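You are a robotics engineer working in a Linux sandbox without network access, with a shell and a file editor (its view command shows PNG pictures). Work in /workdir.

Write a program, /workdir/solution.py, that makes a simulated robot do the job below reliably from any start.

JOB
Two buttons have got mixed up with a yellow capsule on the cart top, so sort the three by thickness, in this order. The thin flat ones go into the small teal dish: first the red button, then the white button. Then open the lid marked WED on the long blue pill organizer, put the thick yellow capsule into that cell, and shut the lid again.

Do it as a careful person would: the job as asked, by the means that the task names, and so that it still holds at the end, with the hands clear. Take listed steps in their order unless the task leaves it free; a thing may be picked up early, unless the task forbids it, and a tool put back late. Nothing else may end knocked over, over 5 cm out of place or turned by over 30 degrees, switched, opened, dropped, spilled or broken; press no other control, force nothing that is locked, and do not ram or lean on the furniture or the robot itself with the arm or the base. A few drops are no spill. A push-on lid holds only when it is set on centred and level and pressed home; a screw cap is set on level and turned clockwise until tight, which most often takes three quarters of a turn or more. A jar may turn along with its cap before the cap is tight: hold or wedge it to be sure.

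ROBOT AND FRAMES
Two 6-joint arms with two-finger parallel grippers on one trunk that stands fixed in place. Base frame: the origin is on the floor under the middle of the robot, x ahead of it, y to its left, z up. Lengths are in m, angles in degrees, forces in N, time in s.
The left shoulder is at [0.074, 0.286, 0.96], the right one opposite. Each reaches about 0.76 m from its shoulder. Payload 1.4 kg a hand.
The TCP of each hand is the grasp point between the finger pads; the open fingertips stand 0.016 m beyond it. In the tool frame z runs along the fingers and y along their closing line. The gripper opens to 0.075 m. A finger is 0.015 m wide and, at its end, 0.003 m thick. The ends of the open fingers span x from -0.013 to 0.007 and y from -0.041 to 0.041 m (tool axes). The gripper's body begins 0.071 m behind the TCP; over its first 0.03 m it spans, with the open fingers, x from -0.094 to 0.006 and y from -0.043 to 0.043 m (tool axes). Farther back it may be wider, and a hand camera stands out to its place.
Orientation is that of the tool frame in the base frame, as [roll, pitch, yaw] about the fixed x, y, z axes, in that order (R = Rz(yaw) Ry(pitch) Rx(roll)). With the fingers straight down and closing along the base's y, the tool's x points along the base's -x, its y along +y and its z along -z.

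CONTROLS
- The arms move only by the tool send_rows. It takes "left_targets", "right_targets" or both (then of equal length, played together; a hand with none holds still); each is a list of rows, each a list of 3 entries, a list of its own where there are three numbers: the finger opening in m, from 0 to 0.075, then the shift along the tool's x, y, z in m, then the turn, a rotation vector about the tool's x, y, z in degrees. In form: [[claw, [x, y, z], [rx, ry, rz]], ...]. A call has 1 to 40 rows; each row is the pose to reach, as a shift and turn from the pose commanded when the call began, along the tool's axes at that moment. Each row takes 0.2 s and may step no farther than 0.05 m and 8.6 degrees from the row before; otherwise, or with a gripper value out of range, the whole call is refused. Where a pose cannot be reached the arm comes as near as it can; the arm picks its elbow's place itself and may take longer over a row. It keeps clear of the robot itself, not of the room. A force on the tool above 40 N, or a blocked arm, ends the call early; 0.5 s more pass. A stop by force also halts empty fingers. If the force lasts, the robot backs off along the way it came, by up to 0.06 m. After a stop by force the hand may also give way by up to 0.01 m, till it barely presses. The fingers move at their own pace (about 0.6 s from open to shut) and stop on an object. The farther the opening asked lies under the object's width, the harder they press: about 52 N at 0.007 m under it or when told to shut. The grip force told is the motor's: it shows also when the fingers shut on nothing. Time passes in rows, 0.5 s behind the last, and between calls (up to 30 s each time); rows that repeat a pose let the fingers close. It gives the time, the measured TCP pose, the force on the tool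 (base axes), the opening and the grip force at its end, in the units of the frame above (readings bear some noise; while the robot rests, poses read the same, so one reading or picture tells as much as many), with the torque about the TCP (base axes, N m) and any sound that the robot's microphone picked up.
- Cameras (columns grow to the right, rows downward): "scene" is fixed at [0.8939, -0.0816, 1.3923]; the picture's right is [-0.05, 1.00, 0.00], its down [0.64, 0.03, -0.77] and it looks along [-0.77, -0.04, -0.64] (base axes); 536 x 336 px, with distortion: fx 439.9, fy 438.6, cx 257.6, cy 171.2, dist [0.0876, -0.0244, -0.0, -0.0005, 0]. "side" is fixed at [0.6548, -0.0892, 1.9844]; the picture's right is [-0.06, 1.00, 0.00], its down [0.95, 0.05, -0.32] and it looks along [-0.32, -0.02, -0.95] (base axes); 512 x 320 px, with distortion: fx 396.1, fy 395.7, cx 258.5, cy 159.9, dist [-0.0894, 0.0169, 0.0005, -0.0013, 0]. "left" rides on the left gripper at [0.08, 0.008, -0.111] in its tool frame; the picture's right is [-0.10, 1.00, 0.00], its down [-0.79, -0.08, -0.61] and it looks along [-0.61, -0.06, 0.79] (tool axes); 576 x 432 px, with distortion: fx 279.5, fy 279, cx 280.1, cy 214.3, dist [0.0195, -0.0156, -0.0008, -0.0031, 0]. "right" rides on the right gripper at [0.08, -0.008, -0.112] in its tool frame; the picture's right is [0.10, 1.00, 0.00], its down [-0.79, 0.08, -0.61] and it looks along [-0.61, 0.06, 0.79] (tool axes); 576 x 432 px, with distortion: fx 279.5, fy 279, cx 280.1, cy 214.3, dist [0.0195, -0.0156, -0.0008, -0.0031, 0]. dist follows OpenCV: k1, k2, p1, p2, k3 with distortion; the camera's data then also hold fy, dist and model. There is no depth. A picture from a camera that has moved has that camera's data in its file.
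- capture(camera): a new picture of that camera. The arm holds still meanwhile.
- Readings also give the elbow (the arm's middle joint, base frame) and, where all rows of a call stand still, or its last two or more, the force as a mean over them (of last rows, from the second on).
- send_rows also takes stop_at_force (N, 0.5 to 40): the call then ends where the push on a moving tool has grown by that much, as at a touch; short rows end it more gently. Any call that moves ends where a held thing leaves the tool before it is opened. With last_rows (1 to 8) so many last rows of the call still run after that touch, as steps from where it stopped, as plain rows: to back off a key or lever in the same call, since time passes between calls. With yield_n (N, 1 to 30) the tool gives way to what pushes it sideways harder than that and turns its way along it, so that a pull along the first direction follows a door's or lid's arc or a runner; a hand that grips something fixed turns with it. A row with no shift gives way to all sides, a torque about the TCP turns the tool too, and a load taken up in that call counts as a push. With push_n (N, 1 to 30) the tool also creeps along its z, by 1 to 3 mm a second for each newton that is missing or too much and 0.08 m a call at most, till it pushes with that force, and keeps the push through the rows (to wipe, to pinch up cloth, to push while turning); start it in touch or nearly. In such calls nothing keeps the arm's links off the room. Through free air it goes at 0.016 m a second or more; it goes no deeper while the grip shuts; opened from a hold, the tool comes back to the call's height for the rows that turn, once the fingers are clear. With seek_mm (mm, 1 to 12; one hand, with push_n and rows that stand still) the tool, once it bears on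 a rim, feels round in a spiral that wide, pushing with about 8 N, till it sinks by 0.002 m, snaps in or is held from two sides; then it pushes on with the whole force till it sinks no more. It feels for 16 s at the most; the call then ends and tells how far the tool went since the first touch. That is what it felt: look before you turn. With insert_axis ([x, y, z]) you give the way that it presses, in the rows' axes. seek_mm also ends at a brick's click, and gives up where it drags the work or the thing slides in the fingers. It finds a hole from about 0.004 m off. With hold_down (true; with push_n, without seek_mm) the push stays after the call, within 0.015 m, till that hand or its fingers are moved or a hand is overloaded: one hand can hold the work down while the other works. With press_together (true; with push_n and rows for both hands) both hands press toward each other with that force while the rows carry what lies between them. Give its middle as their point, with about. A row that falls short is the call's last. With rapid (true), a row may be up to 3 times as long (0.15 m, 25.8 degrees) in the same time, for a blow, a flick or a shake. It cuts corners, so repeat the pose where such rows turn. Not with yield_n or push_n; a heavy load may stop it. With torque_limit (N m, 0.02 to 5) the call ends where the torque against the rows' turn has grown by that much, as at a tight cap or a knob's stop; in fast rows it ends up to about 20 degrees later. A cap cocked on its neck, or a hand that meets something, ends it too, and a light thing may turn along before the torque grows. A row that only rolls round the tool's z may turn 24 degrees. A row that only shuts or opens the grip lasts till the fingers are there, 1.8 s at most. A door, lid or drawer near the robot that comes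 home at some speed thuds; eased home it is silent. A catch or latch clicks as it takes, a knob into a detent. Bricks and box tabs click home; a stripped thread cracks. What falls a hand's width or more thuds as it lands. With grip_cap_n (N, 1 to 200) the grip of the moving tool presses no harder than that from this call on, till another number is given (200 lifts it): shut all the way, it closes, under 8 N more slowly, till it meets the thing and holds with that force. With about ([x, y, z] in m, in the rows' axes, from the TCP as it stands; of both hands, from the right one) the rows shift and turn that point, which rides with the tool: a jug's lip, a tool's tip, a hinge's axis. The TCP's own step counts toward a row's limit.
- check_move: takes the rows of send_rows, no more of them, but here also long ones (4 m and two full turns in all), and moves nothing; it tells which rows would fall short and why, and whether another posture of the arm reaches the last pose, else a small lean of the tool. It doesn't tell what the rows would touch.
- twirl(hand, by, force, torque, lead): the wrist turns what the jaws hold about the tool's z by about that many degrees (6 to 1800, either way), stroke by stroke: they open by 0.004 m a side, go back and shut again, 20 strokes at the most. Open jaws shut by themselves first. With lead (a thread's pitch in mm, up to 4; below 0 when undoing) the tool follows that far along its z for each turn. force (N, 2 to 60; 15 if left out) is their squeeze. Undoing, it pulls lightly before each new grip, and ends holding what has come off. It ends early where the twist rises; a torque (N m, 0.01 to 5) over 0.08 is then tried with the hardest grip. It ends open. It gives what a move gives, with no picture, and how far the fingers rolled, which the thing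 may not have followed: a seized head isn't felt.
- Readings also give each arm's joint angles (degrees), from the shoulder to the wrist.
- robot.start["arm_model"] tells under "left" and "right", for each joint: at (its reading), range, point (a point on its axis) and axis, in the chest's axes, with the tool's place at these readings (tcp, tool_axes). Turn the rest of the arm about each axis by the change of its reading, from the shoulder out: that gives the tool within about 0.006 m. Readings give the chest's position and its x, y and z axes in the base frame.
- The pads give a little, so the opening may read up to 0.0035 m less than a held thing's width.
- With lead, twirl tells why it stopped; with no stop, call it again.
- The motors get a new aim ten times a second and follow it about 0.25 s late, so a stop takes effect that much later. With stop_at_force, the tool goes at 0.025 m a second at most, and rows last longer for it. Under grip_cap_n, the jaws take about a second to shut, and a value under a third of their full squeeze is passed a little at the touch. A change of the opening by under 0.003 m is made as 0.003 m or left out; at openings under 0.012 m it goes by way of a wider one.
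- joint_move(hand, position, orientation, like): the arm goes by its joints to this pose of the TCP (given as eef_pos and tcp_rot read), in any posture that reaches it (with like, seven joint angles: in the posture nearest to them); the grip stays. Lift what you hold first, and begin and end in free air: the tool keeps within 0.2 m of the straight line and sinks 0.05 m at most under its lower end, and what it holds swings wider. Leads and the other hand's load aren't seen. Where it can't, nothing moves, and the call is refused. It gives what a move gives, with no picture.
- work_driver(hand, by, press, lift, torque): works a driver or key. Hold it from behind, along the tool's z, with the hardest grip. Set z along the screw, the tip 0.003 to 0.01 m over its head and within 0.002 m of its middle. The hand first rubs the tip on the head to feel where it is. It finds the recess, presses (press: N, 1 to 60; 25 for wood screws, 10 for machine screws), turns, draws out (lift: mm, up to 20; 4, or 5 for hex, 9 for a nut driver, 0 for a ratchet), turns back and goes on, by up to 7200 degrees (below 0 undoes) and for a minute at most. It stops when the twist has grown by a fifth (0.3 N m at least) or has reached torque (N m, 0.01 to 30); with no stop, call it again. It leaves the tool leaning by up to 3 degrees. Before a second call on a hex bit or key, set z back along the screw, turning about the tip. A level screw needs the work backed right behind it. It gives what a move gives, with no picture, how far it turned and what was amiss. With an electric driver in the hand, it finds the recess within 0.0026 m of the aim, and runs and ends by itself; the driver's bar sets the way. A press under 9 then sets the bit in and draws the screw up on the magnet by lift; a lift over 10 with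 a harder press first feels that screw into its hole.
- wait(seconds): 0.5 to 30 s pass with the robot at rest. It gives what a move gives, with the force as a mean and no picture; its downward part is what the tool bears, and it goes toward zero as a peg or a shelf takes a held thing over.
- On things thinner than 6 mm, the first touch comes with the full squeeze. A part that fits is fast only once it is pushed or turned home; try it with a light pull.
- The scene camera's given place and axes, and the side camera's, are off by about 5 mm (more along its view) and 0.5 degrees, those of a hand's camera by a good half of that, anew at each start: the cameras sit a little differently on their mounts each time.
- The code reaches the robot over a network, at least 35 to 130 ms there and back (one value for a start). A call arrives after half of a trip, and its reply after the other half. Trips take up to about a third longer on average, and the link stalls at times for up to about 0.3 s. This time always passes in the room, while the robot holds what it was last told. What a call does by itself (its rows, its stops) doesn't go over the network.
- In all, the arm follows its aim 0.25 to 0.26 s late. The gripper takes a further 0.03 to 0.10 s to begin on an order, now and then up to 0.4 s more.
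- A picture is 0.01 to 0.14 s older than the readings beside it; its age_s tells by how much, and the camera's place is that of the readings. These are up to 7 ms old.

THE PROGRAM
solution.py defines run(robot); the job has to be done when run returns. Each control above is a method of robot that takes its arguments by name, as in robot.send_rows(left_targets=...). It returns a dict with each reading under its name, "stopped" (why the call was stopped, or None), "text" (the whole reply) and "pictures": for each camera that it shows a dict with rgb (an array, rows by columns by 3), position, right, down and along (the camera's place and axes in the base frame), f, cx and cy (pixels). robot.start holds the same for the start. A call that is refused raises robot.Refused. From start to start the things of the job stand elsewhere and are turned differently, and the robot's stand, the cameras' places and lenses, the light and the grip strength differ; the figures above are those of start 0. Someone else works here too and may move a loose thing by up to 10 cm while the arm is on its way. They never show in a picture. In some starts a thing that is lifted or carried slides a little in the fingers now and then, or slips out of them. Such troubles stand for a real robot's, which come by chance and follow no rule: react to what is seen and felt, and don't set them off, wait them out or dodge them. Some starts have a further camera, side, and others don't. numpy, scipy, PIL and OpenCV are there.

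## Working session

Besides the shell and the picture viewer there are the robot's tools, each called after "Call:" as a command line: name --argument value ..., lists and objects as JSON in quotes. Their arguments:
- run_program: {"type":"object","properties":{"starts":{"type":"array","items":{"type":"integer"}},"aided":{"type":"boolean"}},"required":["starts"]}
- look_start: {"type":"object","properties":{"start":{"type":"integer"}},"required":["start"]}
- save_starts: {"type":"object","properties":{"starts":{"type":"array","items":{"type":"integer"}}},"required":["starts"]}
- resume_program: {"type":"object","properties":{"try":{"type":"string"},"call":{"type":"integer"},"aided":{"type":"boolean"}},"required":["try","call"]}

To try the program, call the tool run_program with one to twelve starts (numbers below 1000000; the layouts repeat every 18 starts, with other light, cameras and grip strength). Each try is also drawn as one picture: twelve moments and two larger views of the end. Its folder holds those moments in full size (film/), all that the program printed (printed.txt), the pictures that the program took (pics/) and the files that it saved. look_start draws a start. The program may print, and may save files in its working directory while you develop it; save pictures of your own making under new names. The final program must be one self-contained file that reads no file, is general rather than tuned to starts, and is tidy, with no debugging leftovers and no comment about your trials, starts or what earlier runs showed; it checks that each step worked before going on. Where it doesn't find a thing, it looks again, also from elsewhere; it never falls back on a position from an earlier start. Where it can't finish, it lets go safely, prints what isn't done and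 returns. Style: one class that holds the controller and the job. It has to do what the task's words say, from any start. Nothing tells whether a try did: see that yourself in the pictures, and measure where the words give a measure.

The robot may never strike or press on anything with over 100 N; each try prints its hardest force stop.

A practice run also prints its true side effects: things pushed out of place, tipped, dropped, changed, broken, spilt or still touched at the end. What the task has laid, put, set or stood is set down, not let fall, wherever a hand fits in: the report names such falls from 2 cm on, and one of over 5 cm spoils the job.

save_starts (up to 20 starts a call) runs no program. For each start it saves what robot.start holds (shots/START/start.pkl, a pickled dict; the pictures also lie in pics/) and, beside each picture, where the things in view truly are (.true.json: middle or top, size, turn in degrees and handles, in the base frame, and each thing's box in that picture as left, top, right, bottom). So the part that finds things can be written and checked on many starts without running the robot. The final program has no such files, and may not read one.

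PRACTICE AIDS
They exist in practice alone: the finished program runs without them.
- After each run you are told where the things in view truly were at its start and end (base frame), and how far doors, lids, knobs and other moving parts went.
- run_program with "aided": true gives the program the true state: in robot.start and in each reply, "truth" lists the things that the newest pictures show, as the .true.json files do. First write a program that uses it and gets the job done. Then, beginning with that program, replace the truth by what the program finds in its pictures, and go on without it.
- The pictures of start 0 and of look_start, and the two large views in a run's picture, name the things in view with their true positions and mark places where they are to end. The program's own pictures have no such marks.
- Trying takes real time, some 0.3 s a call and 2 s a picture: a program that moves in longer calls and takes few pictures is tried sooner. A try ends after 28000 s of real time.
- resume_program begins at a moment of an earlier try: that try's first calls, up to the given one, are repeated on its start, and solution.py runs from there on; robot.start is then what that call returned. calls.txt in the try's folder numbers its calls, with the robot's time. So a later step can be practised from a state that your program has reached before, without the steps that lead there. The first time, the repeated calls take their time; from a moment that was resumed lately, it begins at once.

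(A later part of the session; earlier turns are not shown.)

Call:
run_program --starts '[147,148,154,155,156,157,165,166,172,173,174,175]'

```text
start 147: the program ran to its end; ended at 428 s after 194 calls; force stops 0; side effects: none; picture: runs/066_start147/film.png
truly, at the start (base frame, m): coat button middle [0.396, -0.053, 0.802], turned 56.0 degrees; pill dish middle [0.516, -0.195, 0.81], turned 124.0 degrees; coat button middle [0.39, -0.109, 0.802], turned 119.0 degrees; morning pill organizer wednesday lid middle [0.495, 0.02, 0.826], turned to -0.0 degrees (shut 0.0, open 110.0); fish oil capsule middle [0.437, 0.009, 0.805], turned 26.0 degrees; morning pill organizer wednesday cell top [0.5, 0.02, 0.804], turned -90.0 degrees; microwave timer middle [0.383, 0.32, 0.93], turned to 0.0 degrees (shut 0.0, open 200.0); morning pill organizer saturday lid middle [0.495, -0.087, 0.826], turned to -0.0 degrees (shut 0.0, open 110.0); morning pill organizer friday lid middle [0.495, -0.052, 0.826], turned to -0.0 degrees (shut 0.0, open 110.0); morning pill organizer thursday lid middle [0.495, -0.016, 0.826], turned to -0.0 degrees (shut 0.0, open 110.0); morning pill organizer monday lid middle [0.495, 0.091, 0.826], turned to -0.0 degrees (shut 0.0, open 110.0); morning pill organizer sunday lid middle [0.495, 0.127, 0.826], turned to -0.0 degrees (shut 0.0, open 110.0); morning pill organizer tuesday lid middle [0.495, 0.056, 0.826], turned to -0.0 degrees (shut 0.0, open 110.0); morning pill organizer middle [0.5, 0.02, 0.812], turned -90.0 degrees; cart leaf bracket middle [0.339, 0.334, 0.733], turned to 0.0 degrees (shut 0.0, open 90.0)
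truly, at the end (base frame, m): coat button middle [0.502, -0.196, 0.807], turned 57.0 degrees; pill dish middle [0.516, -0.195, 0.81], turned 124.0 degrees; coat button middle [0.537, -0.193, 0.807], turned 117.0 degrees; morning pill organizer wednesday lid middle [0.502, 0.02, 0.826], turned to -0.0 degrees (shut 0.0, open 110.0); fish oil capsule middle [0.505, 0.017, 0.809], turned -19.0 degrees; morning pill organizer wednesday cell top [0.507, 0.02, 0.804], turned -92.0 degrees; cart leaf bracket middle [0.339, 0.334, 0.733], turned to 0.0 degrees (shut 0.0, open 90.0); microwave door middle [0.403, 0.576, 0.972], turned to 0.0 degrees (shut 0.0, open 100.0); morning pill organizer sunday lid middle [0.506, 0.127, 0.826], turned to -0.0 degrees (shut 0.0, open 110.0); morning pill organizer saturday lid middle [0.498, -0.087, 0.826], turned to -0.0 degrees (shut 0.0, open 110.0); morning pill organizer monday lid middle [0.504, 0.091, 0.826], turned to -0.0 degrees (shut 0.0, open 110.0); utensil carousel turntable middle [0.5, 0.468, 1.148], turned to 0.0 degrees (shut 0.0, open 360.0); morning pill organizer tuesday lid middle [0.503, 0.056, 0.826], turned to -0.0 degrees (shut 0.0, open 110.0); morning pill organizer friday lid middle [0.499, -0.051, 0.826], turned to -0.0 degrees (shut 0.0, open 110.0); microwave middle [0.591, 0.52, 0.967], turned -90.0 degrees; morning pill organizer thursday lid middle [0.5, -0.016, 0.826], turned to -0.0 degrees (shut 0.0, open 110.0)
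truly, parts that move: morning pill organizer wednesday lid turns from 0 (shut) to 110 (open) degrees: -0 at the start, -0 to 107 on the way, -0 at the end; microwave timer turns from 0 (shut) to 200 (open) degrees: 0 at the start, 0 to 0 on the way, 0 at the end; morning pill organizer saturday lid turns from 0 (shut) to 110 (open) degrees: -0 at the start, -0 to -0 on the way, -0 at the end; morning pill organizer friday lid turns from 0 (shut) to 110 (open) degrees: -0 at the start, -0 to -0 on the way, -0 at the end; morning pill organizer thursday lid turns from 0 (shut) to 110 (open) degrees: -0 at the start, -0 to -0 on the way, -0 at the end; morning pill organizer monday lid turns from 0 (shut) to 110 (open) degrees: -0 at the start, -0 to -0 on the way, -0 at the end; morning pill organizer sunday lid turns from 0 (shut) to 110 (open) degrees: -0 at the start, -0 to -0 on the way, -0 at the end; morning pill organizer tuesday lid turns from 0 (shut) to 110 (open) degrees: -0 at the start, -0 to -0 on the way, -0 at the end

start 148: the program ran to its end; ended at 391 s after 172 calls; force stops 0; side effects: none; picture: runs/066_start148/film.png
truly, at the start (base frame, m): coat button middle [0.382, 0.037, 0.802], turned 128.0 degrees; pill dish middle [0.52, -0.092, 0.81], turned 125.0 degrees; coat button middle [0.371, -0.108, 0.802], turned 115.0 degrees; morning pill organizer wednesday lid middle [0.465, 0.117, 0.826], turned to -0.0 degrees (shut 0.0, open 110.0); fish oil capsule middle [0.391, 0.086, 0.805], turned 164.0 degrees; morning pill organizer wednesday cell top [0.47, 0.117, 0.804], turned -90.0 degrees; microwave power dial middle [0.383, 0.37, 1.04], turned to 180.0 degrees (shut 0.0, open 180.0); microwave timer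 middle [0.383, 0.37, 0.93], turned to 0.0 degrees (shut 0.0, open 200.0); morning pill organizer monday lid middle [0.465, 0.188, 0.826], turned to -0.0 degrees (shut 0.0, open 110.0); morning pill organizer tuesday lid middle [0.465, 0.153, 0.826], turned to -0.0 degrees (shut 0.0, open 110.0); morning pill organizer sunday lid middle [0.465, 0.224, 0.826], turned to -0.0 degrees (shut 0.0, open 110.0); morning pill organizer thursday lid middle [0.465, 0.081, 0.826], turned to -0.0 degrees (shut 0.0, open 110.0); morning pill organizer saturday lid middle [0.465, 0.01, 0.826], turned to -0.0 degrees (shut 0.0, open 110.0); morning pill organizer middle [0.47, 0.117, 0.812], turned -90.0 degrees; morning pill organizer friday lid middle [0.465, 0.045, 0.826], turned to -0.0 degrees (shut 0.0, open 110.0); cart leaf bracket middle [0.339, 0.384, 0.733], turned to 0.0 degrees (shut 0.0, open 90.0)
truly, at the end (base frame, m): coat button middle [0.505, -0.09, 0.807], turned 128.0 degrees; pill dish middle [0.521, -0.089, 0.81], turned 126.0 degrees; coat button middle [0.541, -0.09, 0.807], turned 115.0 degrees; morning pill organizer wednesday lid middle [0.473, 0.118, 0.826], turned to -0.0 degrees (shut 0.0, open 110.0); morning pill organizer wednesday cell top [0.478, 0.117, 0.804], turned -92.0 degrees; microwave timer middle [0.383, 0.37, 0.93], turned to 0.0 degrees (shut 0.0, open 200.0); microwave power dial middle [0.383, 0.37, 1.04], turned to 180.0 degrees (shut 0.0, open 180.0); morning pill organizer sunday lid middle [0.477, 0.225, 0.826], turned to -0.0 degrees (shut 0.0, open 110.0); cart leaf bracket middle [0.339, 0.384, 0.733], turned to 0.0 degrees (shut 0.0, open 90.0); morning pill organizer monday lid middle [0.476, 0.189, 0.826], turned to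 -0.0 degrees (shut 0.0, open 110.0); morning pill organizer tuesday lid middle [0.474, 0.153, 0.826], turned to -0.0 degrees (shut 0.0, open 110.0); morning pill organizer middle [0.478, 0.118, 0.812], turned -92.0 degrees; morning pill organizer thursday lid middle [0.471, 0.082, 0.826], turned to -0.0 degrees (shut 0.0, open 110.0); morning pill organizer friday lid middle [0.47, 0.046, 0.826], turned to -0.0 degrees (shut 0.0, open 110.0); morning pill organizer saturday lid middle [0.468, 0.011, 0.826], turned to -0.0 degrees (shut 0.0, open 110.0); microwave door middle [0.403, 0.626, 0.972], turned to 0.0 degrees (shut 0.0, open 100.0)
truly, parts that move: morning pill organizer wednesday lid turns from 0 (shut) to 110 (open) degrees: -0 at the start, -0 to 107.6 on the way, -0 at the end; microwave power dial turns from 0 (shut) to 180 (open) degrees: 180 at the start, 180 to 180 on the way, 180 at the end; microwave timer turns from 0 (shut) to 200 (open) degrees: 0 at the start, 0 to 0 on the way, 0 at the end; morning pill organizer monday lid turns from 0 (shut) to 110 (open) degrees: -0 at the start, -0 to -0 on the way, -0 at the end; morning pill organizer tuesday lid turns from 0 (shut) to 110 (open) degrees: -0 at the start, -0 to -0 on the way, -0 at the end; morning pill organizer sunday lid turns from 0 (shut) to 110 (open) degrees: -0 at the start, -0 to -0 on the way, -0 at the end; morning pill organizer thursday lid turns from 0 (shut) to 110 (open) degrees: -0 at the start, -0 to -0 on the way, -0 at the end; morning pill organizer saturday lid turns from 0 (shut) to 110 (open) degrees: -0 at the start, -0 to -0 on the way, -0 at the end

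start 154: the program ran to its end; ended at 403 s after 170 calls; force stops 0; side effects: none; picture: runs/066_start154/film.png
truly, at the start (base frame, m): coat button middle [0.492, 0.002, 0.802], turned 95.0 degrees; pill dish middle [0.447, -0.148, 0.81], turned 38.0 degrees; coat button middle [0.367, -0.038, 0.802], turned -37.0 degrees; morning pill organizer wednesday lid middle [0.435, 0.07, 0.826], turned to -0.0 degrees (shut 0.0, open 110.0); fish oil capsule middle [0.384, 0.165, 0.805], turned 162.0 degrees; morning pill organizer wednesday cell top [0.44, 0.07, 0.804], turned -90.0 degrees; morning pill organizer monday lid middle [0.435, 0.141, 0.826], turned to -0.0 degrees (shut 0.0, open 110.0); morning pill organizer sunday lid middle [0.435, 0.177, 0.826], turned to -0.0 degrees (shut 0.0, open 110.0); morning pill organizer tuesday lid middle [0.435, 0.106, 0.826], turned to -0.0 degrees (shut 0.0, open 110.0); microwave timer middle [0.383, 0.37, 0.93], turned to 0.0 degrees (shut 0.0, open 200.0); morning pill organizer thursday lid middle [0.435, 0.034, 0.826], turned to -0.0 degrees (shut 0.0, open 110.0); morning pill organizer middle [0.44, 0.07, 0.812], turned -90.0 degrees; morning pill organizer saturday lid middle [0.435, -0.037, 0.826], turned to -0.0 degrees (shut 0.0, open 110.0); morning pill organizer friday lid middle [0.435, -0.002, 0.826], turned to -0.0 degrees (shut 0.0, open 110.0); cart leaf bracket middle [0.339, 0.384, 0.733], turned to 0.0 degrees (shut 0.0, open 90.0); utensil carousel turntable middle [0.5, 0.518, 1.148], turned to 0.0 degrees (shut 0.0, open 360.0)
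truly, at the end (base frame, m): coat button middle [0.463, -0.148, 0.807], turned 95.0 degrees; pill dish middle [0.447, -0.148, 0.81], turned 37.0 degrees; coat button middle [0.431, -0.148, 0.807], turned -38.0 degrees; morning pill organizer wednesday lid middle [0.439, 0.07, 0.826], turned to -0.0 degrees (shut 0.0, open 110.0); fish oil capsule middle [0.438, 0.073, 0.809], turned 177.0 degrees; morning pill organizer wednesday cell top [0.444, 0.07, 0.804], turned -91.0 degrees; morning pill organizer sunday lid middle [0.442, 0.177, 0.826], turned to -0.0 degrees (shut 0.0, open 110.0); cart leaf bracket middle [0.339, 0.384, 0.733], turned to 0.0 degrees (shut 0.0, open 90.0); morning pill organizer monday lid middle [0.441, 0.141, 0.826], turned to -0.0 degrees (shut 0.0, open 110.0); morning pill organizer tuesday lid middle [0.44, 0.106, 0.826], turned to -0.0 degrees (shut 0.0, open 110.0); morning pill organizer middle [0.444, 0.07, 0.812], turned -91.0 degrees; morning pill organizer thursday lid middle [0.438, 0.034, 0.826], turned to -0.0 degrees (shut 0.0, open 110.0); morning pill organizer saturday lid middle [0.437, -0.037, 0.826], turned to -0.0 degrees (shut 0.0, open 110.0); morning pill organizer friday lid middle [0.438, -0.001, 0.826], turned to -0.0 degrees (shut 0.0, open 110.0); microwave door middle [0.403, 0.626, 0.972], turned to 0.0 degrees (shut 0.0, open 100.0); utensil carousel turntable middle [0.5, 0.518, 1.148], turned to 0.0 degrees (shut 0.0, open 360.0)
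truly, parts that move: morning pill organizer wednesday lid turns from 0 (shut) to 110 (open) degrees: -0 at the start, -0 to 104.5 on the way, -0 at the end; morning pill organizer monday lid turns from 0 (shut) to 110 (open) degrees: -0 at the start, -0 to -0 on the way, -0 at the end; morning pill organizer sunday lid turns from 0 (shut) to 110 (open) degrees: -0 at the start, -0 to -0 on the way, -0 at the end; morning pill organizer tuesday lid turns from 0 (shut) to 110 (open) degrees: -0 at the start, -0 to -0 on the way, -0 at the end; microwave timer turns from 0 (shut) to 200 (open) degrees: 0 at the start, 0 to 0 on the way, 0 at the end; morning pill organizer thursday lid turns from 0 (shut) to 110 (open) degrees: -0 at the start, -0 to -0 on the way, -0 at the end; morning pill organizer saturday lid turns from 0 (shut) to 110 (open) degrees: -0 at the start, -0 to -0 on the way, -0 at the end; morning pill organizer friday lid turns from 0 (shut) to 110 (open) degrees: -0 at the start, -0 to -0 on the way, -0 at the end

start 155: the program ran to its end; ended at 379 s after 167 calls; force stops 0; side effects: none; picture: runs/066_start155/film.png
truly, at the start (base frame, m): coat button middle [0.39, 0.104, 0.802], turned 83.0 degrees; pill dish middle [0.405, -0.16, 0.81], turned -120.0 degrees; coat button middle [0.387, -0.053, 0.802], turned -30.0 degrees; morning pill organizer wednesday lid middle [0.442, 0.07, 0.826], turned to -0.0 degrees (shut 0.0, open 110.0); fish oil capsule middle [0.354, 0.134, 0.805], turned 91.0 degrees; morning pill organizer wednesday cell top [0.447, 0.07, 0.804], turned -90.0 degrees; microwave power dial middle [0.383, 0.37, 1.04], turned to 180.0 degrees (shut 0.0, open 180.0); morning pill organizer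 monday lid middle [0.442, 0.141, 0.826], turned to -0.0 degrees (shut 0.0, open 110.0); morning pill organizer sunday lid middle [0.442, 0.177, 0.826], turned to -0.0 degrees (shut 0.0, open 110.0); morning pill organizer tuesday lid middle [0.442, 0.106, 0.826], turned to -0.0 degrees (shut 0.0, open 110.0); microwave timer middle [0.383, 0.37, 0.93], turned to 0.0 degrees (shut 0.0, open 200.0); morning pill organizer thursday lid middle [0.442, 0.034, 0.826], turned to -0.0 degrees (shut 0.0, open 110.0); morning pill organizer middle [0.447, 0.07, 0.812], turned -90.0 degrees; morning pill organizer saturday lid middle [0.442, -0.037, 0.826], turned to -0.0 degrees (shut 0.0, open 110.0); morning pill organizer friday lid middle [0.442, -0.002, 0.826], turned to -0.0 degrees (shut 0.0, open 110.0); cart leaf bracket middle [0.339, 0.384, 0.733], turned to 0.0 degrees (shut 0.0, open 90.0)
truly, at the end (base frame, m): coat button middle [0.426, -0.158, 0.807], turned 82.0 degrees; pill dish middle [0.405, -0.16, 0.81], turned -119.0 degrees; coat button middle [0.389, -0.166, 0.807], turned -30.0 degrees; morning pill organizer wednesday lid middle [0.448, 0.071, 0.826], turned to -0.0 degrees (shut 0.0, open 110.0); morning pill organizer wednesday cell top [0.453, 0.07, 0.804], turned -92.0 degrees; microwave timer middle [0.383, 0.37, 0.93], turned to 0.0 degrees (shut 0.0, open 200.0); microwave power dial middle [0.383, 0.37, 1.04], turned to 180.0 degrees (shut 0.0, open 180.0); morning pill organizer sunday lid middle [0.451, 0.178, 0.826], turned to -0.0 degrees (shut 0.0, open 110.0); cart leaf bracket middle [0.339, 0.384, 0.733], turned to 0.0 degrees (shut 0.0, open 90.0); morning pill organizer monday lid middle [0.45, 0.142, 0.826], turned to -0.0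 degrees (shut 0.0, open 110.0); morning pill organizer tuesday lid middle [0.449, 0.106, 0.826], turned to -0.0 degrees (shut 0.0, open 110.0); morning pill organizer middle [0.453, 0.071, 0.812], turned -92.0 degrees; morning pill organizer saturday lid middle [0.444, -0.036, 0.826], turned to -0.0 degrees (shut 0.0, open 110.0); morning pill organizer thursday lid middle [0.446, 0.035, 0.826], turned to -0.0 degrees (shut 0.0, open 110.0); morning pill organizer friday lid middle [0.445, -0.001, 0.826], turned to -0.0 degrees (shut 0.0, open 110.0); microwave door middle [0.403, 0.626, 0.972], turned to 0.0 degrees (shut 0.0, open 100.0)
truly, parts that move: morning pill organizer wednesday lid turns from 0 (shut) to 110 (open) degrees: -0 at the start, -0 to 104.4 on the way, -0 at the end; microwave power dial turns from 0 (shut) to 180 (open) degrees: 180 at the start, 180 to 180 on the way, 180 at the end; morning pill organizer monday lid turns from 0 (shut) to 110 (open) degrees: -0 at the start, -0 to -0 on the way, -0 at the end; morning pill organizer sunday lid turns from 0 (shut) to 110 (open) degrees: -0 at the start, -0 to -0 on the way, -0 at the end; morning pill organizer tuesday lid turns from 0 (shut) to 110 (open) degrees: -0 at the start, -0 to -0 on the way, -0 at the end; microwave timer turns from 0 (shut) to 200 (open) degrees: 0 at the start, 0 to 0 on the way, 0 at the end; morning pill organizer thursday lid turns from 0 (shut) to 110 (open) degrees: -0 at the start, -0 to -0 on the way, -0 at the end; morning pill organizer saturday lid turns from 0 (shut) to 110 (open) degrees: -0 at the start, -0 to -0 on the way, -0 at the end

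start 156: the program ran to its end; ended at 402 s after 170 calls; force stops 0; side effects: none; picture: runs/066_start156/film.png
truly, at the start (base frame, m): coat button middle [0.422, 0.063, 0.802], turned 50.0 degrees; pill dish middle [0.53, -0.143, 0.81], turned -47.0 degrees; coat button middle [0.406, -0.043, 0.802], turned 170.0 degrees; morning pill organizer wednesday lid middle [0.473, 0.07, 0.826], turned to -0.0 degrees (shut 0.0, open 110.0); fish oil capsule middle [0.409, 0.145, 0.805], turned -62.0 degrees; morning pill organizer wednesday cell top [0.478, 0.07, 0.804], turned -90.0 degrees; morning pill organizer monday lid middle [0.473, 0.141, 0.826], turned to -0.0 degrees (shut 0.0, open 110.0); morning pill organizer tuesday lid middle [0.473, 0.106, 0.826], turned to -0.0 degrees (shut 0.0, open 110.0); morning pill organizer sunday lid middle [0.473, 0.177, 0.826], turned to -0.0 degrees (shut 0.0, open 110.0); morning pill organizer thursday lid middle [0.473, 0.034, 0.826], turned to -0.0 degrees (shut 0.0, open 110.0); morning pill organizer middle [0.478, 0.07, 0.812], turned -90.0 degrees; microwave timer middle [0.433, 0.37, 0.93], turned to 0.0 degrees (shut 0.0, open 200.0); morning pill organizer friday lid middle [0.473, -0.002, 0.826], turned to -0.0 degrees (shut 0.0, open 110.0); morning pill organizer saturday lid middle [0.473, -0.037, 0.826], turned to -0.0 degrees (shut 0.0, open 110.0); cart leaf bracket middle [0.389, 0.384, 0.733], turned to 0.0 degrees (shut 0.0, open 90.0)
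truly, at the end (base frame, m): coat button middle [0.549, -0.142, 0.807], turned 48.0 degrees; pill dish middle [0.53, -0.143, 0.81], turned -47.0 degrees; coat button middle [0.52, -0.15, 0.807], turned 140.0 degrees; morning pill organizer wednesday lid middle [0.477, 0.07, 0.826], turned to -0.0 degrees (shut 0.0, open 110.0); fish oil capsule middle [0.48, 0.076, 0.809], turned 14.0 degrees; morning pill organizer wednesday cell top [0.482, 0.07, 0.804], turned -91.0 degrees; morning pill organizer sunday lid middle [0.48, 0.178, 0.826], turned to -0.0 degrees (shut 0.0, open 110.0); cart leaf bracket middle [0.389, 0.384, 0.733], turned to 0.0 degrees (shut 0.0, open 90.0); morning pill organizer monday lid middle [0.479, 0.142, 0.826], turned to -0.0 degrees (shut 0.0, open 110.0); morning pill organizer tuesday lid middle [0.478, 0.106, 0.826], turned to -0.0 degrees (shut 0.0, open 110.0); morning pill organizer middle [0.482, 0.07, 0.812], turned -91.0 degrees; morning pill organizer saturday lid middle [0.475, -0.037, 0.826], turned to -0.0 degrees (shut 0.0, open 110.0); morning pill organizer thursday lid middle [0.476, 0.035, 0.826], turned to -0.0 degrees (shut 0.0, open 110.0); morning pill organizer friday lid middle [0.476, -0.001, 0.826], turned to -0.0 degrees (shut 0.0, open 110.0); cart drop leaf middle [0.365, 0.35, 0.539], turned to -0.0 degrees (shut 0.0, open 90.0); microwave middle [0.641, 0.57, 0.967], turned -90.0 degrees
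truly, parts that move: morning pill organizer wednesday lid turns from 0 (shut) to 110 (open) degrees: -0 at the start, -0 to 105.6 on the way, -0 at the end; morning pill organizer monday lid turns from 0 (shut) to 110 (open) degrees: -0 at the start, -0 to -0 on the way, -0 at the end; morning pill organizer tuesday lid turns from 0 (shut) to 110 (open) degrees: -0 at the start, -0 to -0 on the way, -0 at the end; morning pill organizer sunday lid turns from 0 (shut) to 110 (open) degrees: -0 at the start, -0 to -0 on the way, -0 at the end; morning pill organizer thursday lid turns from 0 (shut) to 110 (open) degrees: -0 at the start, -0 to -0 on the way, -0 at the end; microwave timer turns from 0 (shut) to 200 (open) degrees: 0 at the start, 0 to 0 on the way, 0 at the end; morning pill organizer friday lid turns from 0 (shut) to 110 (open) degrees: -0 at the start, -0 to -0 on the way, -0 at the end; morning pill organizer saturday lid turns from 0 (shut) to 110 (open) degrees: -0 at the start, -0 to -0 on the way, -0 at the end

start 157: the program ran to its end; ended at 393 s after 162 calls; force stops 0; side effects: none; picture: runs/066_start157/film.png
truly, at the start (base frame, m): coat button middle [0.425, 0.043, 0.802], turned -52.0 degrees; pill dish middle [0.495, -0.109, 0.81], turned 78.0 degrees; coat button middle [0.367, -0.085, 0.802], turned -178.0 degrees; morning pill organizer wednesday lid middle [0.497, 0.12, 0.826], turned to -0.0 degrees (shut 0.0, open 110.0); fish oil capsule middle [0.397, 0.105, 0.805], turned 53.0 degrees; morning pill organizer wednesday cell top [0.502, 0.12, 0.804], turned -90.0 degrees; microwave timer middle [0.383, 0.42, 0.93], turned to 0.0 degrees (shut 0.0, open 200.0); morning pill organizer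 monday lid middle [0.497, 0.191, 0.826], turned to -0.0 degrees (shut 0.0, open 110.0); morning pill organizer tuesday lid middle [0.497, 0.156, 0.826], turned to -0.0 degrees (shut 0.0, open 110.0); morning pill organizer sunday lid middle [0.497, 0.227, 0.826], turned to -0.0 degrees (shut 0.0, open 110.0); morning pill organizer thursday lid middle [0.497, 0.084, 0.826], turned to -0.0 degrees (shut 0.0, open 110.0); morning pill organizer middle [0.502, 0.12, 0.812], turned -90.0 degrees; morning pill organizer saturday lid middle [0.497, 0.013, 0.826], turned to -0.0 degrees (shut 0.0, open 110.0); morning pill organizer friday lid middle [0.497, 0.048, 0.826], turned to -0.0 degrees (shut 0.0, open 110.0); cart leaf bracket middle [0.339, 0.434, 0.733], turned to 0.0 degrees (shut 0.0, open 90.0)
truly, at the end (base frame, m): coat button middle [0.481, -0.111, 0.807], turned -51.0 degrees; pill dish middle [0.495, -0.111, 0.81], turned 79.0 degrees; coat button middle [0.511, -0.111, 0.807], turned -178.0 degrees; morning pill organizer wednesday lid middle [0.503, 0.121, 0.826], turned to -0.0 degrees (shut 0.0, open 110.0); fish oil capsule middle [0.512, 0.122, 0.809], turned 5.0 degrees; morning pill organizer wednesday cell top [0.508, 0.121, 0.804], turned -92.0 degrees; microwave timer middle [0.383, 0.42, 0.93], turned to 0.0 degrees (shut 0.0, open 200.0); morning pill organizer sunday lid middle [0.506, 0.228, 0.826], turned to -0.0 degrees (shut 0.0, open 110.0); cart leaf bracket middle [0.339, 0.434, 0.733], turned to 0.0 degrees (shut 0.0, open 90.0); morning pill organizer monday lid middle [0.505, 0.192, 0.826], turned to -0.0 degrees (shut 0.0, open 110.0); morning pill organizer tuesday lid middle [0.504, 0.156, 0.826], turned to -0.0 degrees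 (shut 0.0, open 110.0); morning pill organizer middle [0.508, 0.121, 0.812], turned -92.0 degrees; morning pill organizer thursday lid middle [0.502, 0.085, 0.826], turned to -0.0 degrees (shut 0.0, open 110.0); morning pill organizer friday lid middle [0.501, 0.049, 0.826], turned to -0.0 degrees (shut 0.0, open 110.0); morning pill organizer saturday lid middle [0.5, 0.014, 0.826], turned to -0.0 degrees (shut 0.0, open 110.0); microwave middle [0.591, 0.62, 0.967], turned -90.0 degrees
truly, parts that move: morning pill organizer wednesday lid turns from 0 (shut) to 110 (open) degrees: -0 at the start, -0 to 105.8 on the way, -0 at the end; microwave timer turns from 0 (shut) to 200 (open) degrees: 0 at the start, 0 to 0 on the way, 0 at the end; morning pill organizer monday lid turns from 0 (shut) to 110 (open) degrees: -0 at the start, -0 to -0 on the way, -0 at the end; morning pill organizer tuesday lid turns from 0 (shut) to 110 (open) degrees: -0 at the start, -0 to -0 on the way, -0 at the end; morning pill organizer sunday lid turns from 0 (shut) to 110 (open) degrees: -0 at the start, -0 to -0 on the way, -0 at the end; morning pill organizer thursday lid turns from 0 (shut) to 110 (open) degrees: -0 at the start, -0 to -0 on the way, -0 at the end; morning pill organizer saturday lid turns from 0 (shut) to 110 (open) degrees: -0 at the start, -0 to -0 on the way, -0 at the end; morning pill organizer friday lid turns from 0 (shut) to 110 (open) degrees: -0 at the start, -0 to -0 on the way, -0 at the end

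start 165: the program ran to its end; ended at 441 s after 191 calls; force stops 0; side effects: none; picture: runs/066_start165/film.png
truly, at the start (base frame, m): coat button middle [0.396, -0.053, 0.802], turned 56.0 degrees; pill dish middle [0.516, -0.195, 0.81], turned 124.0 degrees; coat button middle [0.39, -0.109, 0.802], turned 119.0 degrees; morning pill organizer wednesday lid middle [0.495, 0.02, 0.826], turned to -0.0 degrees (shut 0.0, open 110.0); fish oil capsule middle [0.437, 0.009, 0.805], turned 26.0 degrees; morning pill organizer wednesday cell top [0.5, 0.02, 0.804], turned -90.0 degrees; morning pill organizer saturday lid middle [0.495, -0.087, 0.826], turned to -0.0 degrees (shut 0.0, open 110.0); microwave timer middle [0.383, 0.32, 0.93], turned to 0.0 degrees (shut 0.0, open 200.0); morning pill organizer tuesday lid middle [0.495, 0.056, 0.826], turned to -0.0 degrees (shut 0.0, open 110.0); morning pill organizer monday lid middle [0.495, 0.091, 0.826], turned to -0.0 degrees (shut 0.0, open 110.0); morning pill organizer friday lid middle [0.495, -0.052, 0.826], turned to -0.0 degrees (shut 0.0, open 110.0); morning pill organizer sunday lid middle [0.495, 0.127, 0.826], turned to -0.0 degrees (shut 0.0, open 110.0); morning pill organizer thursday lid middle [0.495, -0.016, 0.826], turned to -0.0 degrees (shut 0.0, open 110.0); morning pill organizer middle [0.5, 0.02, 0.812], turned -90.0 degrees; cart leaf bracket middle [0.339, 0.334, 0.733], turned to 0.0 degrees (shut 0.0, open 90.0)
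truly, at the end (base frame, m): coat button middle [0.5, -0.196, 0.807], turned 55.0 degrees; pill dish middle [0.517, -0.195, 0.81], turned 124.0 degrees; coat button middle [0.543, -0.194, 0.807], turned 118.0 degrees; morning pill organizer wednesday lid middle [0.502, 0.021, 0.826], turned to -0.0 degrees (shut 0.0, open 110.0); fish oil capsule middle [0.509, 0.014, 0.809], turned -14.0 degrees; morning pill organizer wednesday cell top [0.507, 0.021, 0.804], turned -92.0 degrees; microwave timer middle [0.383, 0.32, 0.93], turned to 0.0 degrees (shut 0.0, open 200.0); cart leaf bracket middle [0.339, 0.334, 0.733], turned to 0.0 degrees (shut 0.0, open 90.0); morning pill organizer sunday lid middle [0.505, 0.128, 0.826], turned to -0.0 degrees (shut 0.0, open 110.0); morning pill organizer monday lid middle [0.504, 0.092, 0.826], turned to -0.0 degrees (shut 0.0, open 110.0); morning pill organizer saturday lid middle [0.499, -0.086, 0.826], turned to -0.0 degrees (shut 0.0, open 110.0); morning pill organizer tuesday lid middle [0.503, 0.056, 0.826], turned to -0.0 degrees (shut 0.0, open 110.0); morning pill organizer friday lid middle [0.5, -0.051, 0.826], turned to -0.0 degrees (shut 0.0, open 110.0); microwave middle [0.591, 0.52, 0.967], turned -90.0 degrees; morning pill organizer thursday lid middle [0.501, -0.015, 0.826], turned to -0.0 degrees (shut 0.0, open 110.0); morning pill organizer middle [0.507, 0.021, 0.812], turned -92.0 degrees
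truly, parts that move: morning pill organizer wednesday lid turns from 0 (shut) to 110 (open) degrees: -0 at the start, -0 to 107.9 on the way, -0 at the end; morning pill organizer saturday lid turns from 0 (shut) to 110 (open) degrees: -0 at the start, -0 to -0 on the way, -0 at the end; microwave timer turns from 0 (shut) to 200 (open) degrees: 0 at the start, 0 to 0 on the way, 0 at the end; morning pill organizer tuesday lid turns from 0 (shut) to 110 (open) degrees: -0 at the start, -0 to -0 on the way, -0 at the end; morning pill organizer monday lid turns from 0 (shut) to 110 (open) degrees: -0 at the start, -0 to -0 on the way, -0 at the end; morning pill organizer friday lid turns from 0 (shut) to 110 (open) degrees: -0 at the start, -0 to -0 on the way, -0 at the end; morning pill organizer sunday lid turns from 0 (shut) to 110 (open) degrees: -0 at the start, -0 to -0 on the way, -0 at the end; morning pill organizer thursday lid turns from 0 (shut) to 110 (open) degrees: -0 at the start, -0 to -0 on the way, -0 at the end

start 166: the program ran to its end; ended at 371 s after 156 calls; force stops 0; side effects: none; picture: runs/066_start166/film.png
truly, at the start (base frame, m): coat button middle [0.382, 0.037, 0.802], turned 128.0 degrees; pill dish middle [0.52, -0.092, 0.81], turned 125.0 degrees; coat button middle [0.371, -0.108, 0.802], turned 115.0 degrees; morning pill organizer wednesday lid middle [0.465, 0.117, 0.826], turned to -0.0 degrees (shut 0.0, open 110.0); fish oil capsule middle [0.391, 0.086, 0.805], turned 164.0 degrees; morning pill organizer wednesday cell top [0.47, 0.117, 0.804], turned -90.0 degrees; microwave power dial middle [0.383, 0.37, 1.04], turned to 180.0 degrees (shut 0.0, open 180.0); microwave timer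 middle [0.383, 0.37, 0.93], turned to 0.0 degrees (shut 0.0, open 200.0); morning pill organizer monday lid middle [0.465, 0.188, 0.826], turned to -0.0 degrees (shut 0.0, open 110.0); morning pill organizer tuesday lid middle [0.465, 0.153, 0.826], turned to -0.0 degrees (shut 0.0, open 110.0); morning pill organizer sunday lid middle [0.465, 0.224, 0.826], turned to -0.0 degrees (shut 0.0, open 110.0); morning pill organizer thursday lid middle [0.465, 0.081, 0.826], turned to -0.0 degrees (shut 0.0, open 110.0); morning pill organizer middle [0.47, 0.117, 0.812], turned -90.0 degrees; morning pill organizer friday lid middle [0.465, 0.045, 0.826], turned to -0.0 degrees (shut 0.0, open 110.0); morning pill organizer saturday lid middle [0.465, 0.01, 0.826], turned to -0.0 degrees (shut 0.0, open 110.0); cart leaf bracket middle [0.339, 0.384, 0.733], turned to 0.0 degrees (shut 0.0, open 90.0)
truly, at the end (base frame, m): coat button middle [0.504, -0.093, 0.807], turned 128.0 degrees; pill dish middle [0.521, -0.094, 0.81], turned 126.0 degrees; coat button middle [0.543, -0.094, 0.807], turned 114.0 degrees; morning pill organizer wednesday lid middle [0.473, 0.119, 0.826], turned to -0.0 degrees (shut 0.0, open 110.0); morning pill organizer wednesday cell top [0.478, 0.119, 0.804], turned -92.0 degrees; microwave timer middle [0.383, 0.37, 0.93], turned to 0.0 degrees (shut 0.0, open 200.0); microwave power dial middle [0.383, 0.37, 1.04], turned to 180.0 degrees (shut 0.0, open 180.0); cart leaf bracket middle [0.339, 0.384, 0.733], turned to 0.0 degrees (shut 0.0, open 90.0); morning pill organizer sunday lid middle [0.476, 0.226, 0.826], turned to -0.0 degrees (shut 0.0, open 110.0); morning pill organizer monday lid middle [0.475, 0.19, 0.826], turned to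 -0.0 degrees (shut 0.0, open 110.0); morning pill organizer tuesday lid middle [0.474, 0.155, 0.826], turned to -0.0 degrees (shut 0.0, open 110.0); morning pill organizer middle [0.478, 0.119, 0.812], turned -92.0 degrees; morning pill organizer thursday lid middle [0.472, 0.083, 0.826], turned to -0.0 degrees (shut 0.0, open 110.0); morning pill organizer friday lid middle [0.47, 0.048, 0.826], turned to -0.0 degrees (shut 0.0, open 110.0); microwave door middle [0.403, 0.626, 0.972], turned to 0.0 degrees (shut 0.0, open 100.0); morning pill organizer saturday lid middle [0.469, 0.012, 0.826], turned to -0.0 degrees (shut 0.0, open 110.0)
truly, parts that move: morning pill organizer wednesday lid turns from 0 (shut) to 110 (open) degrees: -0 at the start, -0 to 107.4 on the way, -0 at the end; microwave power dial turns from 0 (shut) to 180 (open) degrees: 180 at the start, 180 to 180 on the way, 180 at the end; microwave timer turns from 0 (shut) to 200 (open) degrees: 0 at the start, 0 to 0 on the way, 0 at the end; morning pill organizer monday lid turns from 0 (shut) to 110 (open) degrees: -0 at the start, -0 to -0 on the way, -0 at the end; morning pill organizer tuesday lid turns from 0 (shut) to 110 (open) degrees: -0 at the start, -0 to -0 on the way, -0 at the end; morning pill organizer sunday lid turns from 0 (shut) to 110 (open) degrees: -0 at the start, -0 to -0 on the way, -0 at the end; morning pill organizer thursday lid turns from 0 (shut) to 110 (open) degrees: -0 at the start, -0 to -0 on the way, -0 at the end; morning pill organizer friday lid turns from 0 (shut) to 110 (open) degrees: -0 at the start, -0 to -0 on the way, -0 at the end

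start 172: the program ran to its end; ended at 396 s after 171 calls; force stops 1, the hardest at 40 N; side effects: none; picture: runs/066_start172/film.png
truly, at the start (base frame, m): coat button middle [0.492, 0.002, 0.802], turned 95.0 degrees; pill dish middle [0.447, -0.148, 0.81], turned 38.0 degrees; coat button middle [0.367, -0.038, 0.802], turned -37.0 degrees; morning pill organizer wednesday lid middle [0.435, 0.07, 0.826], turned to -0.0 degrees (shut 0.0, open 110.0); fish oil capsule middle [0.384, 0.165, 0.805], turned 162.0 degrees; morning pill organizer wednesday cell top [0.44, 0.07, 0.804], turned -90.0 degrees; morning pill organizer monday lid middle [0.435, 0.141, 0.826], turned to -0.0 degrees (shut 0.0, open 110.0); morning pill organizer tuesday lid middle [0.435, 0.106, 0.826], turned to -0.0 degrees (shut 0.0, open 110.0); morning pill organizer sunday lid middle [0.435, 0.177, 0.826], turned to -0.0 degrees (shut 0.0, open 110.0); morning pill organizer thursday lid middle [0.435, 0.034, 0.826], turned to -0.0 degrees (shut 0.0, open 110.0); morning pill organizer middle [0.44, 0.07, 0.812], turned -90.0 degrees; morning pill organizer friday lid middle [0.435, -0.002, 0.826], turned to -0.0 degrees (shut 0.0, open 110.0); morning pill organizer saturday lid middle [0.435, -0.037, 0.826], turned to -0.0 degrees (shut 0.0, open 110.0); microwave timer middle [0.383, 0.37, 0.93], turned to 0.0 degrees (shut 0.0, open 200.0); cart leaf bracket middle [0.339, 0.384, 0.733], turned to 0.0 degrees (shut 0.0, open 90.0)
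truly, at the end (base frame, m): coat button middle [0.456, -0.138, 0.807], turned 95.0 degrees; pill dish middle [0.447, -0.148, 0.81], turned 37.0 degrees; coat button middle [0.438, -0.16, 0.807], turned 7.0 degrees; morning pill organizer wednesday lid middle [0.439, 0.07, 0.826], turned to -0.0 degrees (shut 0.0, open 110.0); fish oil capsule middle [0.438, 0.068, 0.809], turned -177.0 degrees; morning pill organizer wednesday cell top [0.444, 0.07, 0.804], turned -91.0 degrees; microwave timer middle [0.383, 0.37, 0.93], turned to 0.0 degrees (shut 0.0, open 200.0); morning pill organizer sunday lid middle [0.441, 0.177, 0.826], turned to -0.0 degrees (shut 0.0, open 110.0); cart leaf bracket middle [0.339, 0.384, 0.733], turned to 0.0 degrees (shut 0.0, open 90.0); morning pill organizer monday lid middle [0.44, 0.142, 0.826], turned to -0.0 degrees (shut 0.0, open 110.0); morning pill organizer tuesday lid middle [0.44, 0.106, 0.826], turned to -0.0 degrees (shut 0.0, open 110.0); morning pill organizer middle [0.444, 0.07, 0.812], turned -91.0 degrees; morning pill organizer thursday lid middle [0.438, 0.035, 0.826], turned to -0.0 degrees (shut 0.0, open 110.0); morning pill organizer saturday lid middle [0.437, -0.037, 0.826], turned to -0.0 degrees (shut 0.0, open 110.0); morning pill organizer friday lid middle [0.438, -0.001, 0.826], turned to -0.0 degrees (shut 0.0, open 110.0); microwave door middle [0.403, 0.626, 0.972], turned to 0.0 degrees (shut 0.0, open 100.0)
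truly, parts that move: morning pill organizer wednesday lid turns from 0 (shut) to 110 (open) degrees: -0 at the start, -0 to 104.1 on the way, -0 at the end; morning pill organizer monday lid turns from 0 (shut) to 110 (open) degrees: -0 at the start, -0 to -0 on the way, -0 at the end; morning pill organizer tuesday lid turns from 0 (shut) to 110 (open) degrees: -0 at the start, -0 to -0 on the way, -0 at the end; morning pill organizer sunday lid turns from 0 (shut) to 110 (open) degrees: -0 at the start, -0 to -0 on the way, -0 at the end; morning pill organizer thursday lid turns from 0 (shut) to 110 (open) degrees: -0 at the start, -0 to -0 on the way, -0 at the end; morning pill organizer friday lid turns from 0 (shut) to 110 (open) degrees: -0 at the start, -0 to -0 on the way, -0 at the end; morning pill organizer saturday lid turns from 0 (shut) to 110 (open) degrees: -0 at the start, -0 to -0 on the way, -0 at the end; microwave timer turns from 0 (shut) to 200 (open) degrees: 0 at the start, 0 to 0 on the way, 0 at the end

start 173: the program ran to its end; ended at 381 s after 158 calls; force stops 0; side effects: none; picture: runs/066_start173/film.png
truly, at the start (base frame, m): coat button middle [0.39, 0.104, 0.802], turned 83.0 degrees; pill dish middle [0.405, -0.16, 0.81], turned -120.0 degrees; coat button middle [0.387, -0.053, 0.802], turned -30.0 degrees; morning pill organizer wednesday lid middle [0.442, 0.07, 0.826], turned to -0.0 degrees (shut 0.0, open 110.0); fish oil capsule middle [0.354, 0.134, 0.805], turned 91.0 degrees; morning pill organizer wednesday cell top [0.447, 0.07, 0.804], turned -90.0 degrees; microwave power dial middle [0.383, 0.37, 1.04], turned to 180.0 degrees (shut 0.0, open 180.0); microwave timer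 middle [0.383, 0.37, 0.93], turned to 0.0 degrees (shut 0.0, open 200.0); morning pill organizer sunday lid middle [0.442, 0.177, 0.826], turned to -0.0 degrees (shut 0.0, open 110.0); morning pill organizer monday lid middle [0.442, 0.141, 0.826], turned to -0.0 degrees (shut 0.0, open 110.0); morning pill organizer tuesday lid middle [0.442, 0.106, 0.826], turned to -0.0 degrees (shut 0.0, open 110.0); morning pill organizer saturday lid middle [0.442, -0.037, 0.826], turned to -0.0 degrees (shut 0.0, open 110.0); morning pill organizer friday lid middle [0.442, -0.002, 0.826], turned to -0.0 degrees (shut 0.0, open 110.0); morning pill organizer middle [0.447, 0.07, 0.812], turned -90.0 degrees; morning pill organizer thursday lid middle [0.442, 0.034, 0.826], turned to -0.0 degrees (shut 0.0, open 110.0); cart leaf bracket middle [0.339, 0.384, 0.733], turned to 0.0 degrees (shut 0.0, open 90.0)
truly, at the end (base frame, m): coat button middle [0.426, -0.16, 0.807], turned 83.0 degrees; pill dish middle [0.406, -0.162, 0.81], turned -120.0 degrees; coat button middle [0.39, -0.163, 0.807], turned -30.0 degrees; morning pill organizer wednesday lid middle [0.447, 0.07, 0.826], turned to -0.0 degrees (shut 0.0, open 110.0); morning pill organizer wednesday cell top [0.452, 0.07, 0.804], turned -92.0 degrees; microwave timer middle [0.383, 0.37, 0.93], turned to 0.0 degrees (shut 0.0, open 200.0); microwave power dial middle [0.383, 0.37, 1.04], turned to 180.0 degrees (shut 0.0, open 180.0); morning pill organizer sunday lid middle [0.45, 0.177, 0.826], turned to -0.0 degrees (shut 0.0, open 110.0); cart leaf bracket middle [0.339, 0.384, 0.733], turned to 0.0 degrees (shut 0.0, open 90.0); morning pill organizer monday lid middle [0.449, 0.141, 0.826], turned to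 -0.0 degrees (shut 0.0, open 110.0); morning pill organizer tuesday lid middle [0.448, 0.106, 0.826], turned to -0.0 degrees (shut 0.0, open 110.0); morning pill organizer middle [0.452, 0.07, 0.812], turned -92.0 degrees; morning pill organizer thursday lid middle [0.446, 0.034, 0.826], turned to -0.0 degrees (shut 0.0, open 110.0); morning pill organizer saturday lid middle [0.444, -0.037, 0.826], turned to -0.0 degrees (shut 0.0, open 110.0); morning pill organizer friday lid middle [0.445, -0.001, 0.826], turned to -0.0 degrees (shut 0.0, open 110.0); microwave door middle [0.403, 0.626, 0.972], turned to 0.0 degrees (shut 0.0, open 100.0)
truly, parts that move: morning pill organizer wednesday lid turns from 0 (shut) to 110 (open) degrees: -0 at the start, -0 to 105.9 on the way, -0 at the end; microwave power dial turns from 0 (shut) to 180 (open) degrees: 180 at the start, 180 to 180 on the way, 180 at the end; microwave timer turns from 0 (shut) to 200 (open) degrees: 0 at the start, 0 to 0 on the way, 0 at the end; morning pill organizer sunday lid turns from 0 (shut) to 110 (open) degrees: -0 at the start, -0 to -0 on the way, -0 at the end; morning pill organizer monday lid turns from 0 (shut) to 110 (open) degrees: -0 at the start, -0 to -0 on the way, -0 at the end; morning pill organizer tuesday lid turns from 0 (shut) to 110 (open) degrees: -0 at the start, -0 to -0 on the way, -0 at the end; morning pill organizer saturday lid turns from 0 (shut) to 110 (open) degrees: -0 at the start, -0 to -0 on the way, -0 at the end; morning pill organizer friday lid turns from 0 (shut) to 110 (open) degrees: -0 at the start, -0 to -0 on the way, -0 at the end

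start 174: the program ran to its end; ended at 397 s after 177 calls; force stops 0; side effects: none; picture: runs/066_start174/film.png
truly, at the start (base frame, m): coat button middle [0.422, 0.063, 0.802], turned 50.0 degrees; pill dish middle [0.53, -0.143, 0.81], turned -47.0 degrees; coat button middle [0.406, -0.043, 0.802], turned 170.0 degrees; morning pill organizer wednesday lid middle [0.473, 0.07, 0.826], turned to -0.0 degrees (shut 0.0, open 110.0); fish oil capsule middle [0.409, 0.145, 0.805], turned -62.0 degrees; morning pill organizer wednesday cell top [0.478, 0.07, 0.804], turned -90.0 degrees; microwave power dial middle [0.433, 0.37, 1.04], turned to 180.0 degrees (shut 0.0, open 180.0); microwave timer middle [0.433, 0.37, 0.93], turned to 0.0 degrees (shut 0.0, open 200.0); microwave door middle [0.453, 0.626, 0.972], turned to 0.0 degrees (shut 0.0, open 100.0); morning pill organizer saturday lid middle [0.473, -0.037, 0.826], turned to -0.0 degrees (shut 0.0, open 110.0); morning pill organizer friday lid middle [0.473, -0.002, 0.826], turned to -0.0 degrees (shut 0.0, open 110.0); morning pill organizer thursday lid middle [0.473, 0.034, 0.826], turned to -0.0 degrees (shut 0.0, open 110.0); cart leaf bracket middle [0.389, 0.384, 0.733], turned to 0.0 degrees (shut 0.0, open 90.0); morning pill organizer middle [0.478, 0.07, 0.812], turned -90.0 degrees; morning pill organizer tuesday lid middle [0.473, 0.106, 0.826], turned to -0.0 degrees (shut 0.0, open 110.0); morning pill organizer monday lid middle [0.473, 0.141, 0.826], turned to -0.0 degrees (shut 0.0, open 110.0)
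truly, at the end (base frame, m): coat button middle [0.554, -0.142, 0.807], turned 49.0 degrees; pill dish middle [0.53, -0.144, 0.81], turned -47.0 degrees; coat button middle [0.516, -0.144, 0.807], turned 170.0 degrees; morning pill organizer wednesday lid middle [0.478, 0.07, 0.826], turned to -0.0 degrees (shut 0.0, open 110.0); fish oil capsule middle [0.487, 0.071, 0.809], turned 0.0 degrees; morning pill organizer wednesday cell top [0.483, 0.07, 0.804], turned -92.0 degrees; morning pill organizer sunday lid middle [0.482, 0.178, 0.826], turned to -0.0 degrees (shut 0.0, open 110.0); cart leaf bracket middle [0.389, 0.384, 0.733], turned to 0.0 degrees (shut 0.0, open 90.0); morning pill organizer monday lid middle [0.481, 0.142, 0.826], turned to -0.0 degrees (shut 0.0, open 110.0); morning pill organizer tuesday lid middle [0.479, 0.106, 0.826], turned to -0.0 degrees (shut 0.0, open 110.0); morning pill organizer middle [0.483, 0.07, 0.812], turned -92.0 degrees; morning pill organizer saturday lid middle [0.475, -0.037, 0.826], turned to -0.0 degrees (shut 0.0, open 110.0); morning pill organizer thursday lid middle [0.477, 0.035, 0.826], turned to -0.0 degrees (shut 0.0, open 110.0); morning pill organizer friday lid middle [0.476, -0.001, 0.826], turned to -0.0 degrees (shut 0.0, open 110.0); cart drop leaf middle [0.365, 0.35, 0.539], turned to -0.0 degrees (shut 0.0, open 90.0); microwave middle [0.641, 0.57, 0.967], turned -90.0 degrees
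truly, parts that move: morning pill organizer wednesday lid turns from 0 (shut) to 110 (open) degrees: -0 at the start, -0 to 108.1 on the way, -0 at the end; microwave power dial turns from 0 (shut) to 180 (open) degrees: 180 at the start, 180 to 180 on the way, 180 at the end; microwave timer turns from 0 (shut) to 200 (open) degrees: 0 at the start, 0 to 0 on the way, 0 at the end; microwave door turns from 0 (shut) to 100 (open) degrees: 0 at the start, 0 to 0 on the way, 0 at the end; morning pill organizer saturday lid turns from 0 (shut) to 110 (open) degrees: -0 at the start, -0 to -0 on the way, -0 at the end; morning pill organizer friday lid turns from 0 (shut) to 110 (open) degrees: -0 at the start, -0 to -0 on the way, -0 at the end; morning pill organizer thursday lid turns from 0 (shut) to 110 (open) degrees: -0 at the start, -0 to -0 on the way, -0 at the end; cart leaf bracket turns from 0 (shut) to 90 (open) degrees: 0 at the start, 0 to 0 on the way, 0 at the end

start 175: the program ran to its end; ended at 403 s after 170 calls; force stops 0; side effects: none; picture: runs/066_start175/film.png
truly, at the start (base frame, m): coat button middle [0.425, 0.043, 0.802], turned -52.0 degrees; pill dish middle [0.495, -0.109, 0.81], turned 78.0 degrees; coat button middle [0.367, -0.085, 0.802], turned -178.0 degrees; morning pill organizer wednesday lid middle [0.497, 0.12, 0.826], turned to -0.0 degrees (shut 0.0, open 110.0); fish oil capsule middle [0.397, 0.105, 0.805], turned 53.0 degrees; morning pill organizer wednesday cell top [0.502, 0.12, 0.804], turned -90.0 degrees; morning pill organizer tuesday lid middle [0.497, 0.156, 0.826], turned to -0.0 degrees (shut 0.0, open 110.0); morning pill organizer monday lid middle [0.497, 0.191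, 0.826], turned to -0.0 degrees (shut 0.0, open 110.0); morning pill organizer thursday lid middle [0.497, 0.084, 0.826], turned to -0.0 degrees (shut 0.0, open 110.0); morning pill organizer sunday lid middle [0.497, 0.227, 0.826], turned to -0.0 degrees (shut 0.0, open 110.0); morning pill organizer friday lid middle [0.497, 0.048, 0.826], turned to -0.0 degrees (shut 0.0, open 110.0); morning pill organizer middle [0.502, 0.12, 0.812], turned -90.0 degrees; morning pill organizer saturday lid middle [0.497, 0.013, 0.826], turned to -0.0 degrees (shut 0.0, open 110.0); cart leaf bracket middle [0.339, 0.434, 0.733], turned to 0.0 degrees (shut 0.0, open 90.0)
truly, at the end (base frame, m): coat button middle [0.481, -0.11, 0.807], turned -52.0 degrees; pill dish middle [0.496, -0.109, 0.81], turned 78.0 degrees; coat button middle [0.512, -0.105, 0.807], turned -163.0 degrees; morning pill organizer wednesday lid middle [0.503, 0.121, 0.826], turned to -0.0 degrees (shut 0.0, open 110.0); morning pill organizer wednesday cell top [0.508, 0.121, 0.804], turned -92.0 degrees; morning pill organizer sunday lid middle [0.506, 0.228, 0.826], turned to -0.0 degrees (shut 0.0, open 110.0); cart leaf bracket middle [0.339, 0.434, 0.733], turned to 0.0 degrees (shut 0.0, open 90.0); morning pill organizer monday lid middle [0.505, 0.192, 0.826], turned to -0.0 degrees (shut 0.0, open 110.0); morning pill organizer tuesday lid middle [0.504, 0.157, 0.826], turned to -0.0 degrees (shut 0.0, open 110.0); morning pill organizer middle [0.508, 0.121, 0.812], turned -92.0 degrees; morning pill organizer thursday lid middle [0.502, 0.085, 0.826], turned to -0.0 degrees (shut 0.0, open 110.0); morning pill organizer friday lid middle [0.501, 0.05, 0.826], turned to -0.0 degrees (shut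 0.0, open 110.0); morning pill organizer saturday lid middle [0.5, 0.014, 0.826], turned to -0.0 degrees (shut 0.0, open 110.0); utensil carousel turntable middle [0.5, 0.568, 1.148], turned to 0.0 degrees (shut 0.0, open 360.0); microwave door middle [0.403, 0.676, 0.972], turned to 0.0 degrees (shut 0.0, open 100.0); microwave middle [0.591, 0.62, 0.967], turned -90.0 degrees
truly, parts that move: morning pill organizer wednesday lid turns from 0 (shut) to 110 (open) degrees: -0 at the start, -0 to 108 on the way, -0 at the end; morning pill organizer tuesday lid turns from 0 (shut) to 110 (open) degrees: -0 at the start, -0 to -0 on the way, -0 at the end; morning pill organizer monday lid turns from 0 (shut) to 110 (open) degrees: -0 at the start, -0 to -0 on the way, -0 at the end; morning pill organizer thursday lid turns from 0 (shut) to 110 (open) degrees: -0 at the start, -0 to -0 on the way, -0 at the end; morning pill organizer sunday lid turns from 0 (shut) to 110 (open) degrees: -0 at the start, -0 to -0 on the way, -0 at the end; morning pill organizer friday lid turns from 0 (shut) to 110 (open) degrees: -0 at the start, -0 to -0 on the way, -0 at the end; morning pill organizer saturday lid turns from 0 (shut) to 110 (open) degrees: -0 at the start, -0 to -0 on the way, -0 at the end; cart leaf bracket turns from 0 (shut) to 90 (open) degrees: 0 at the start, 0 to 0 on the way, 0 at the end
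```

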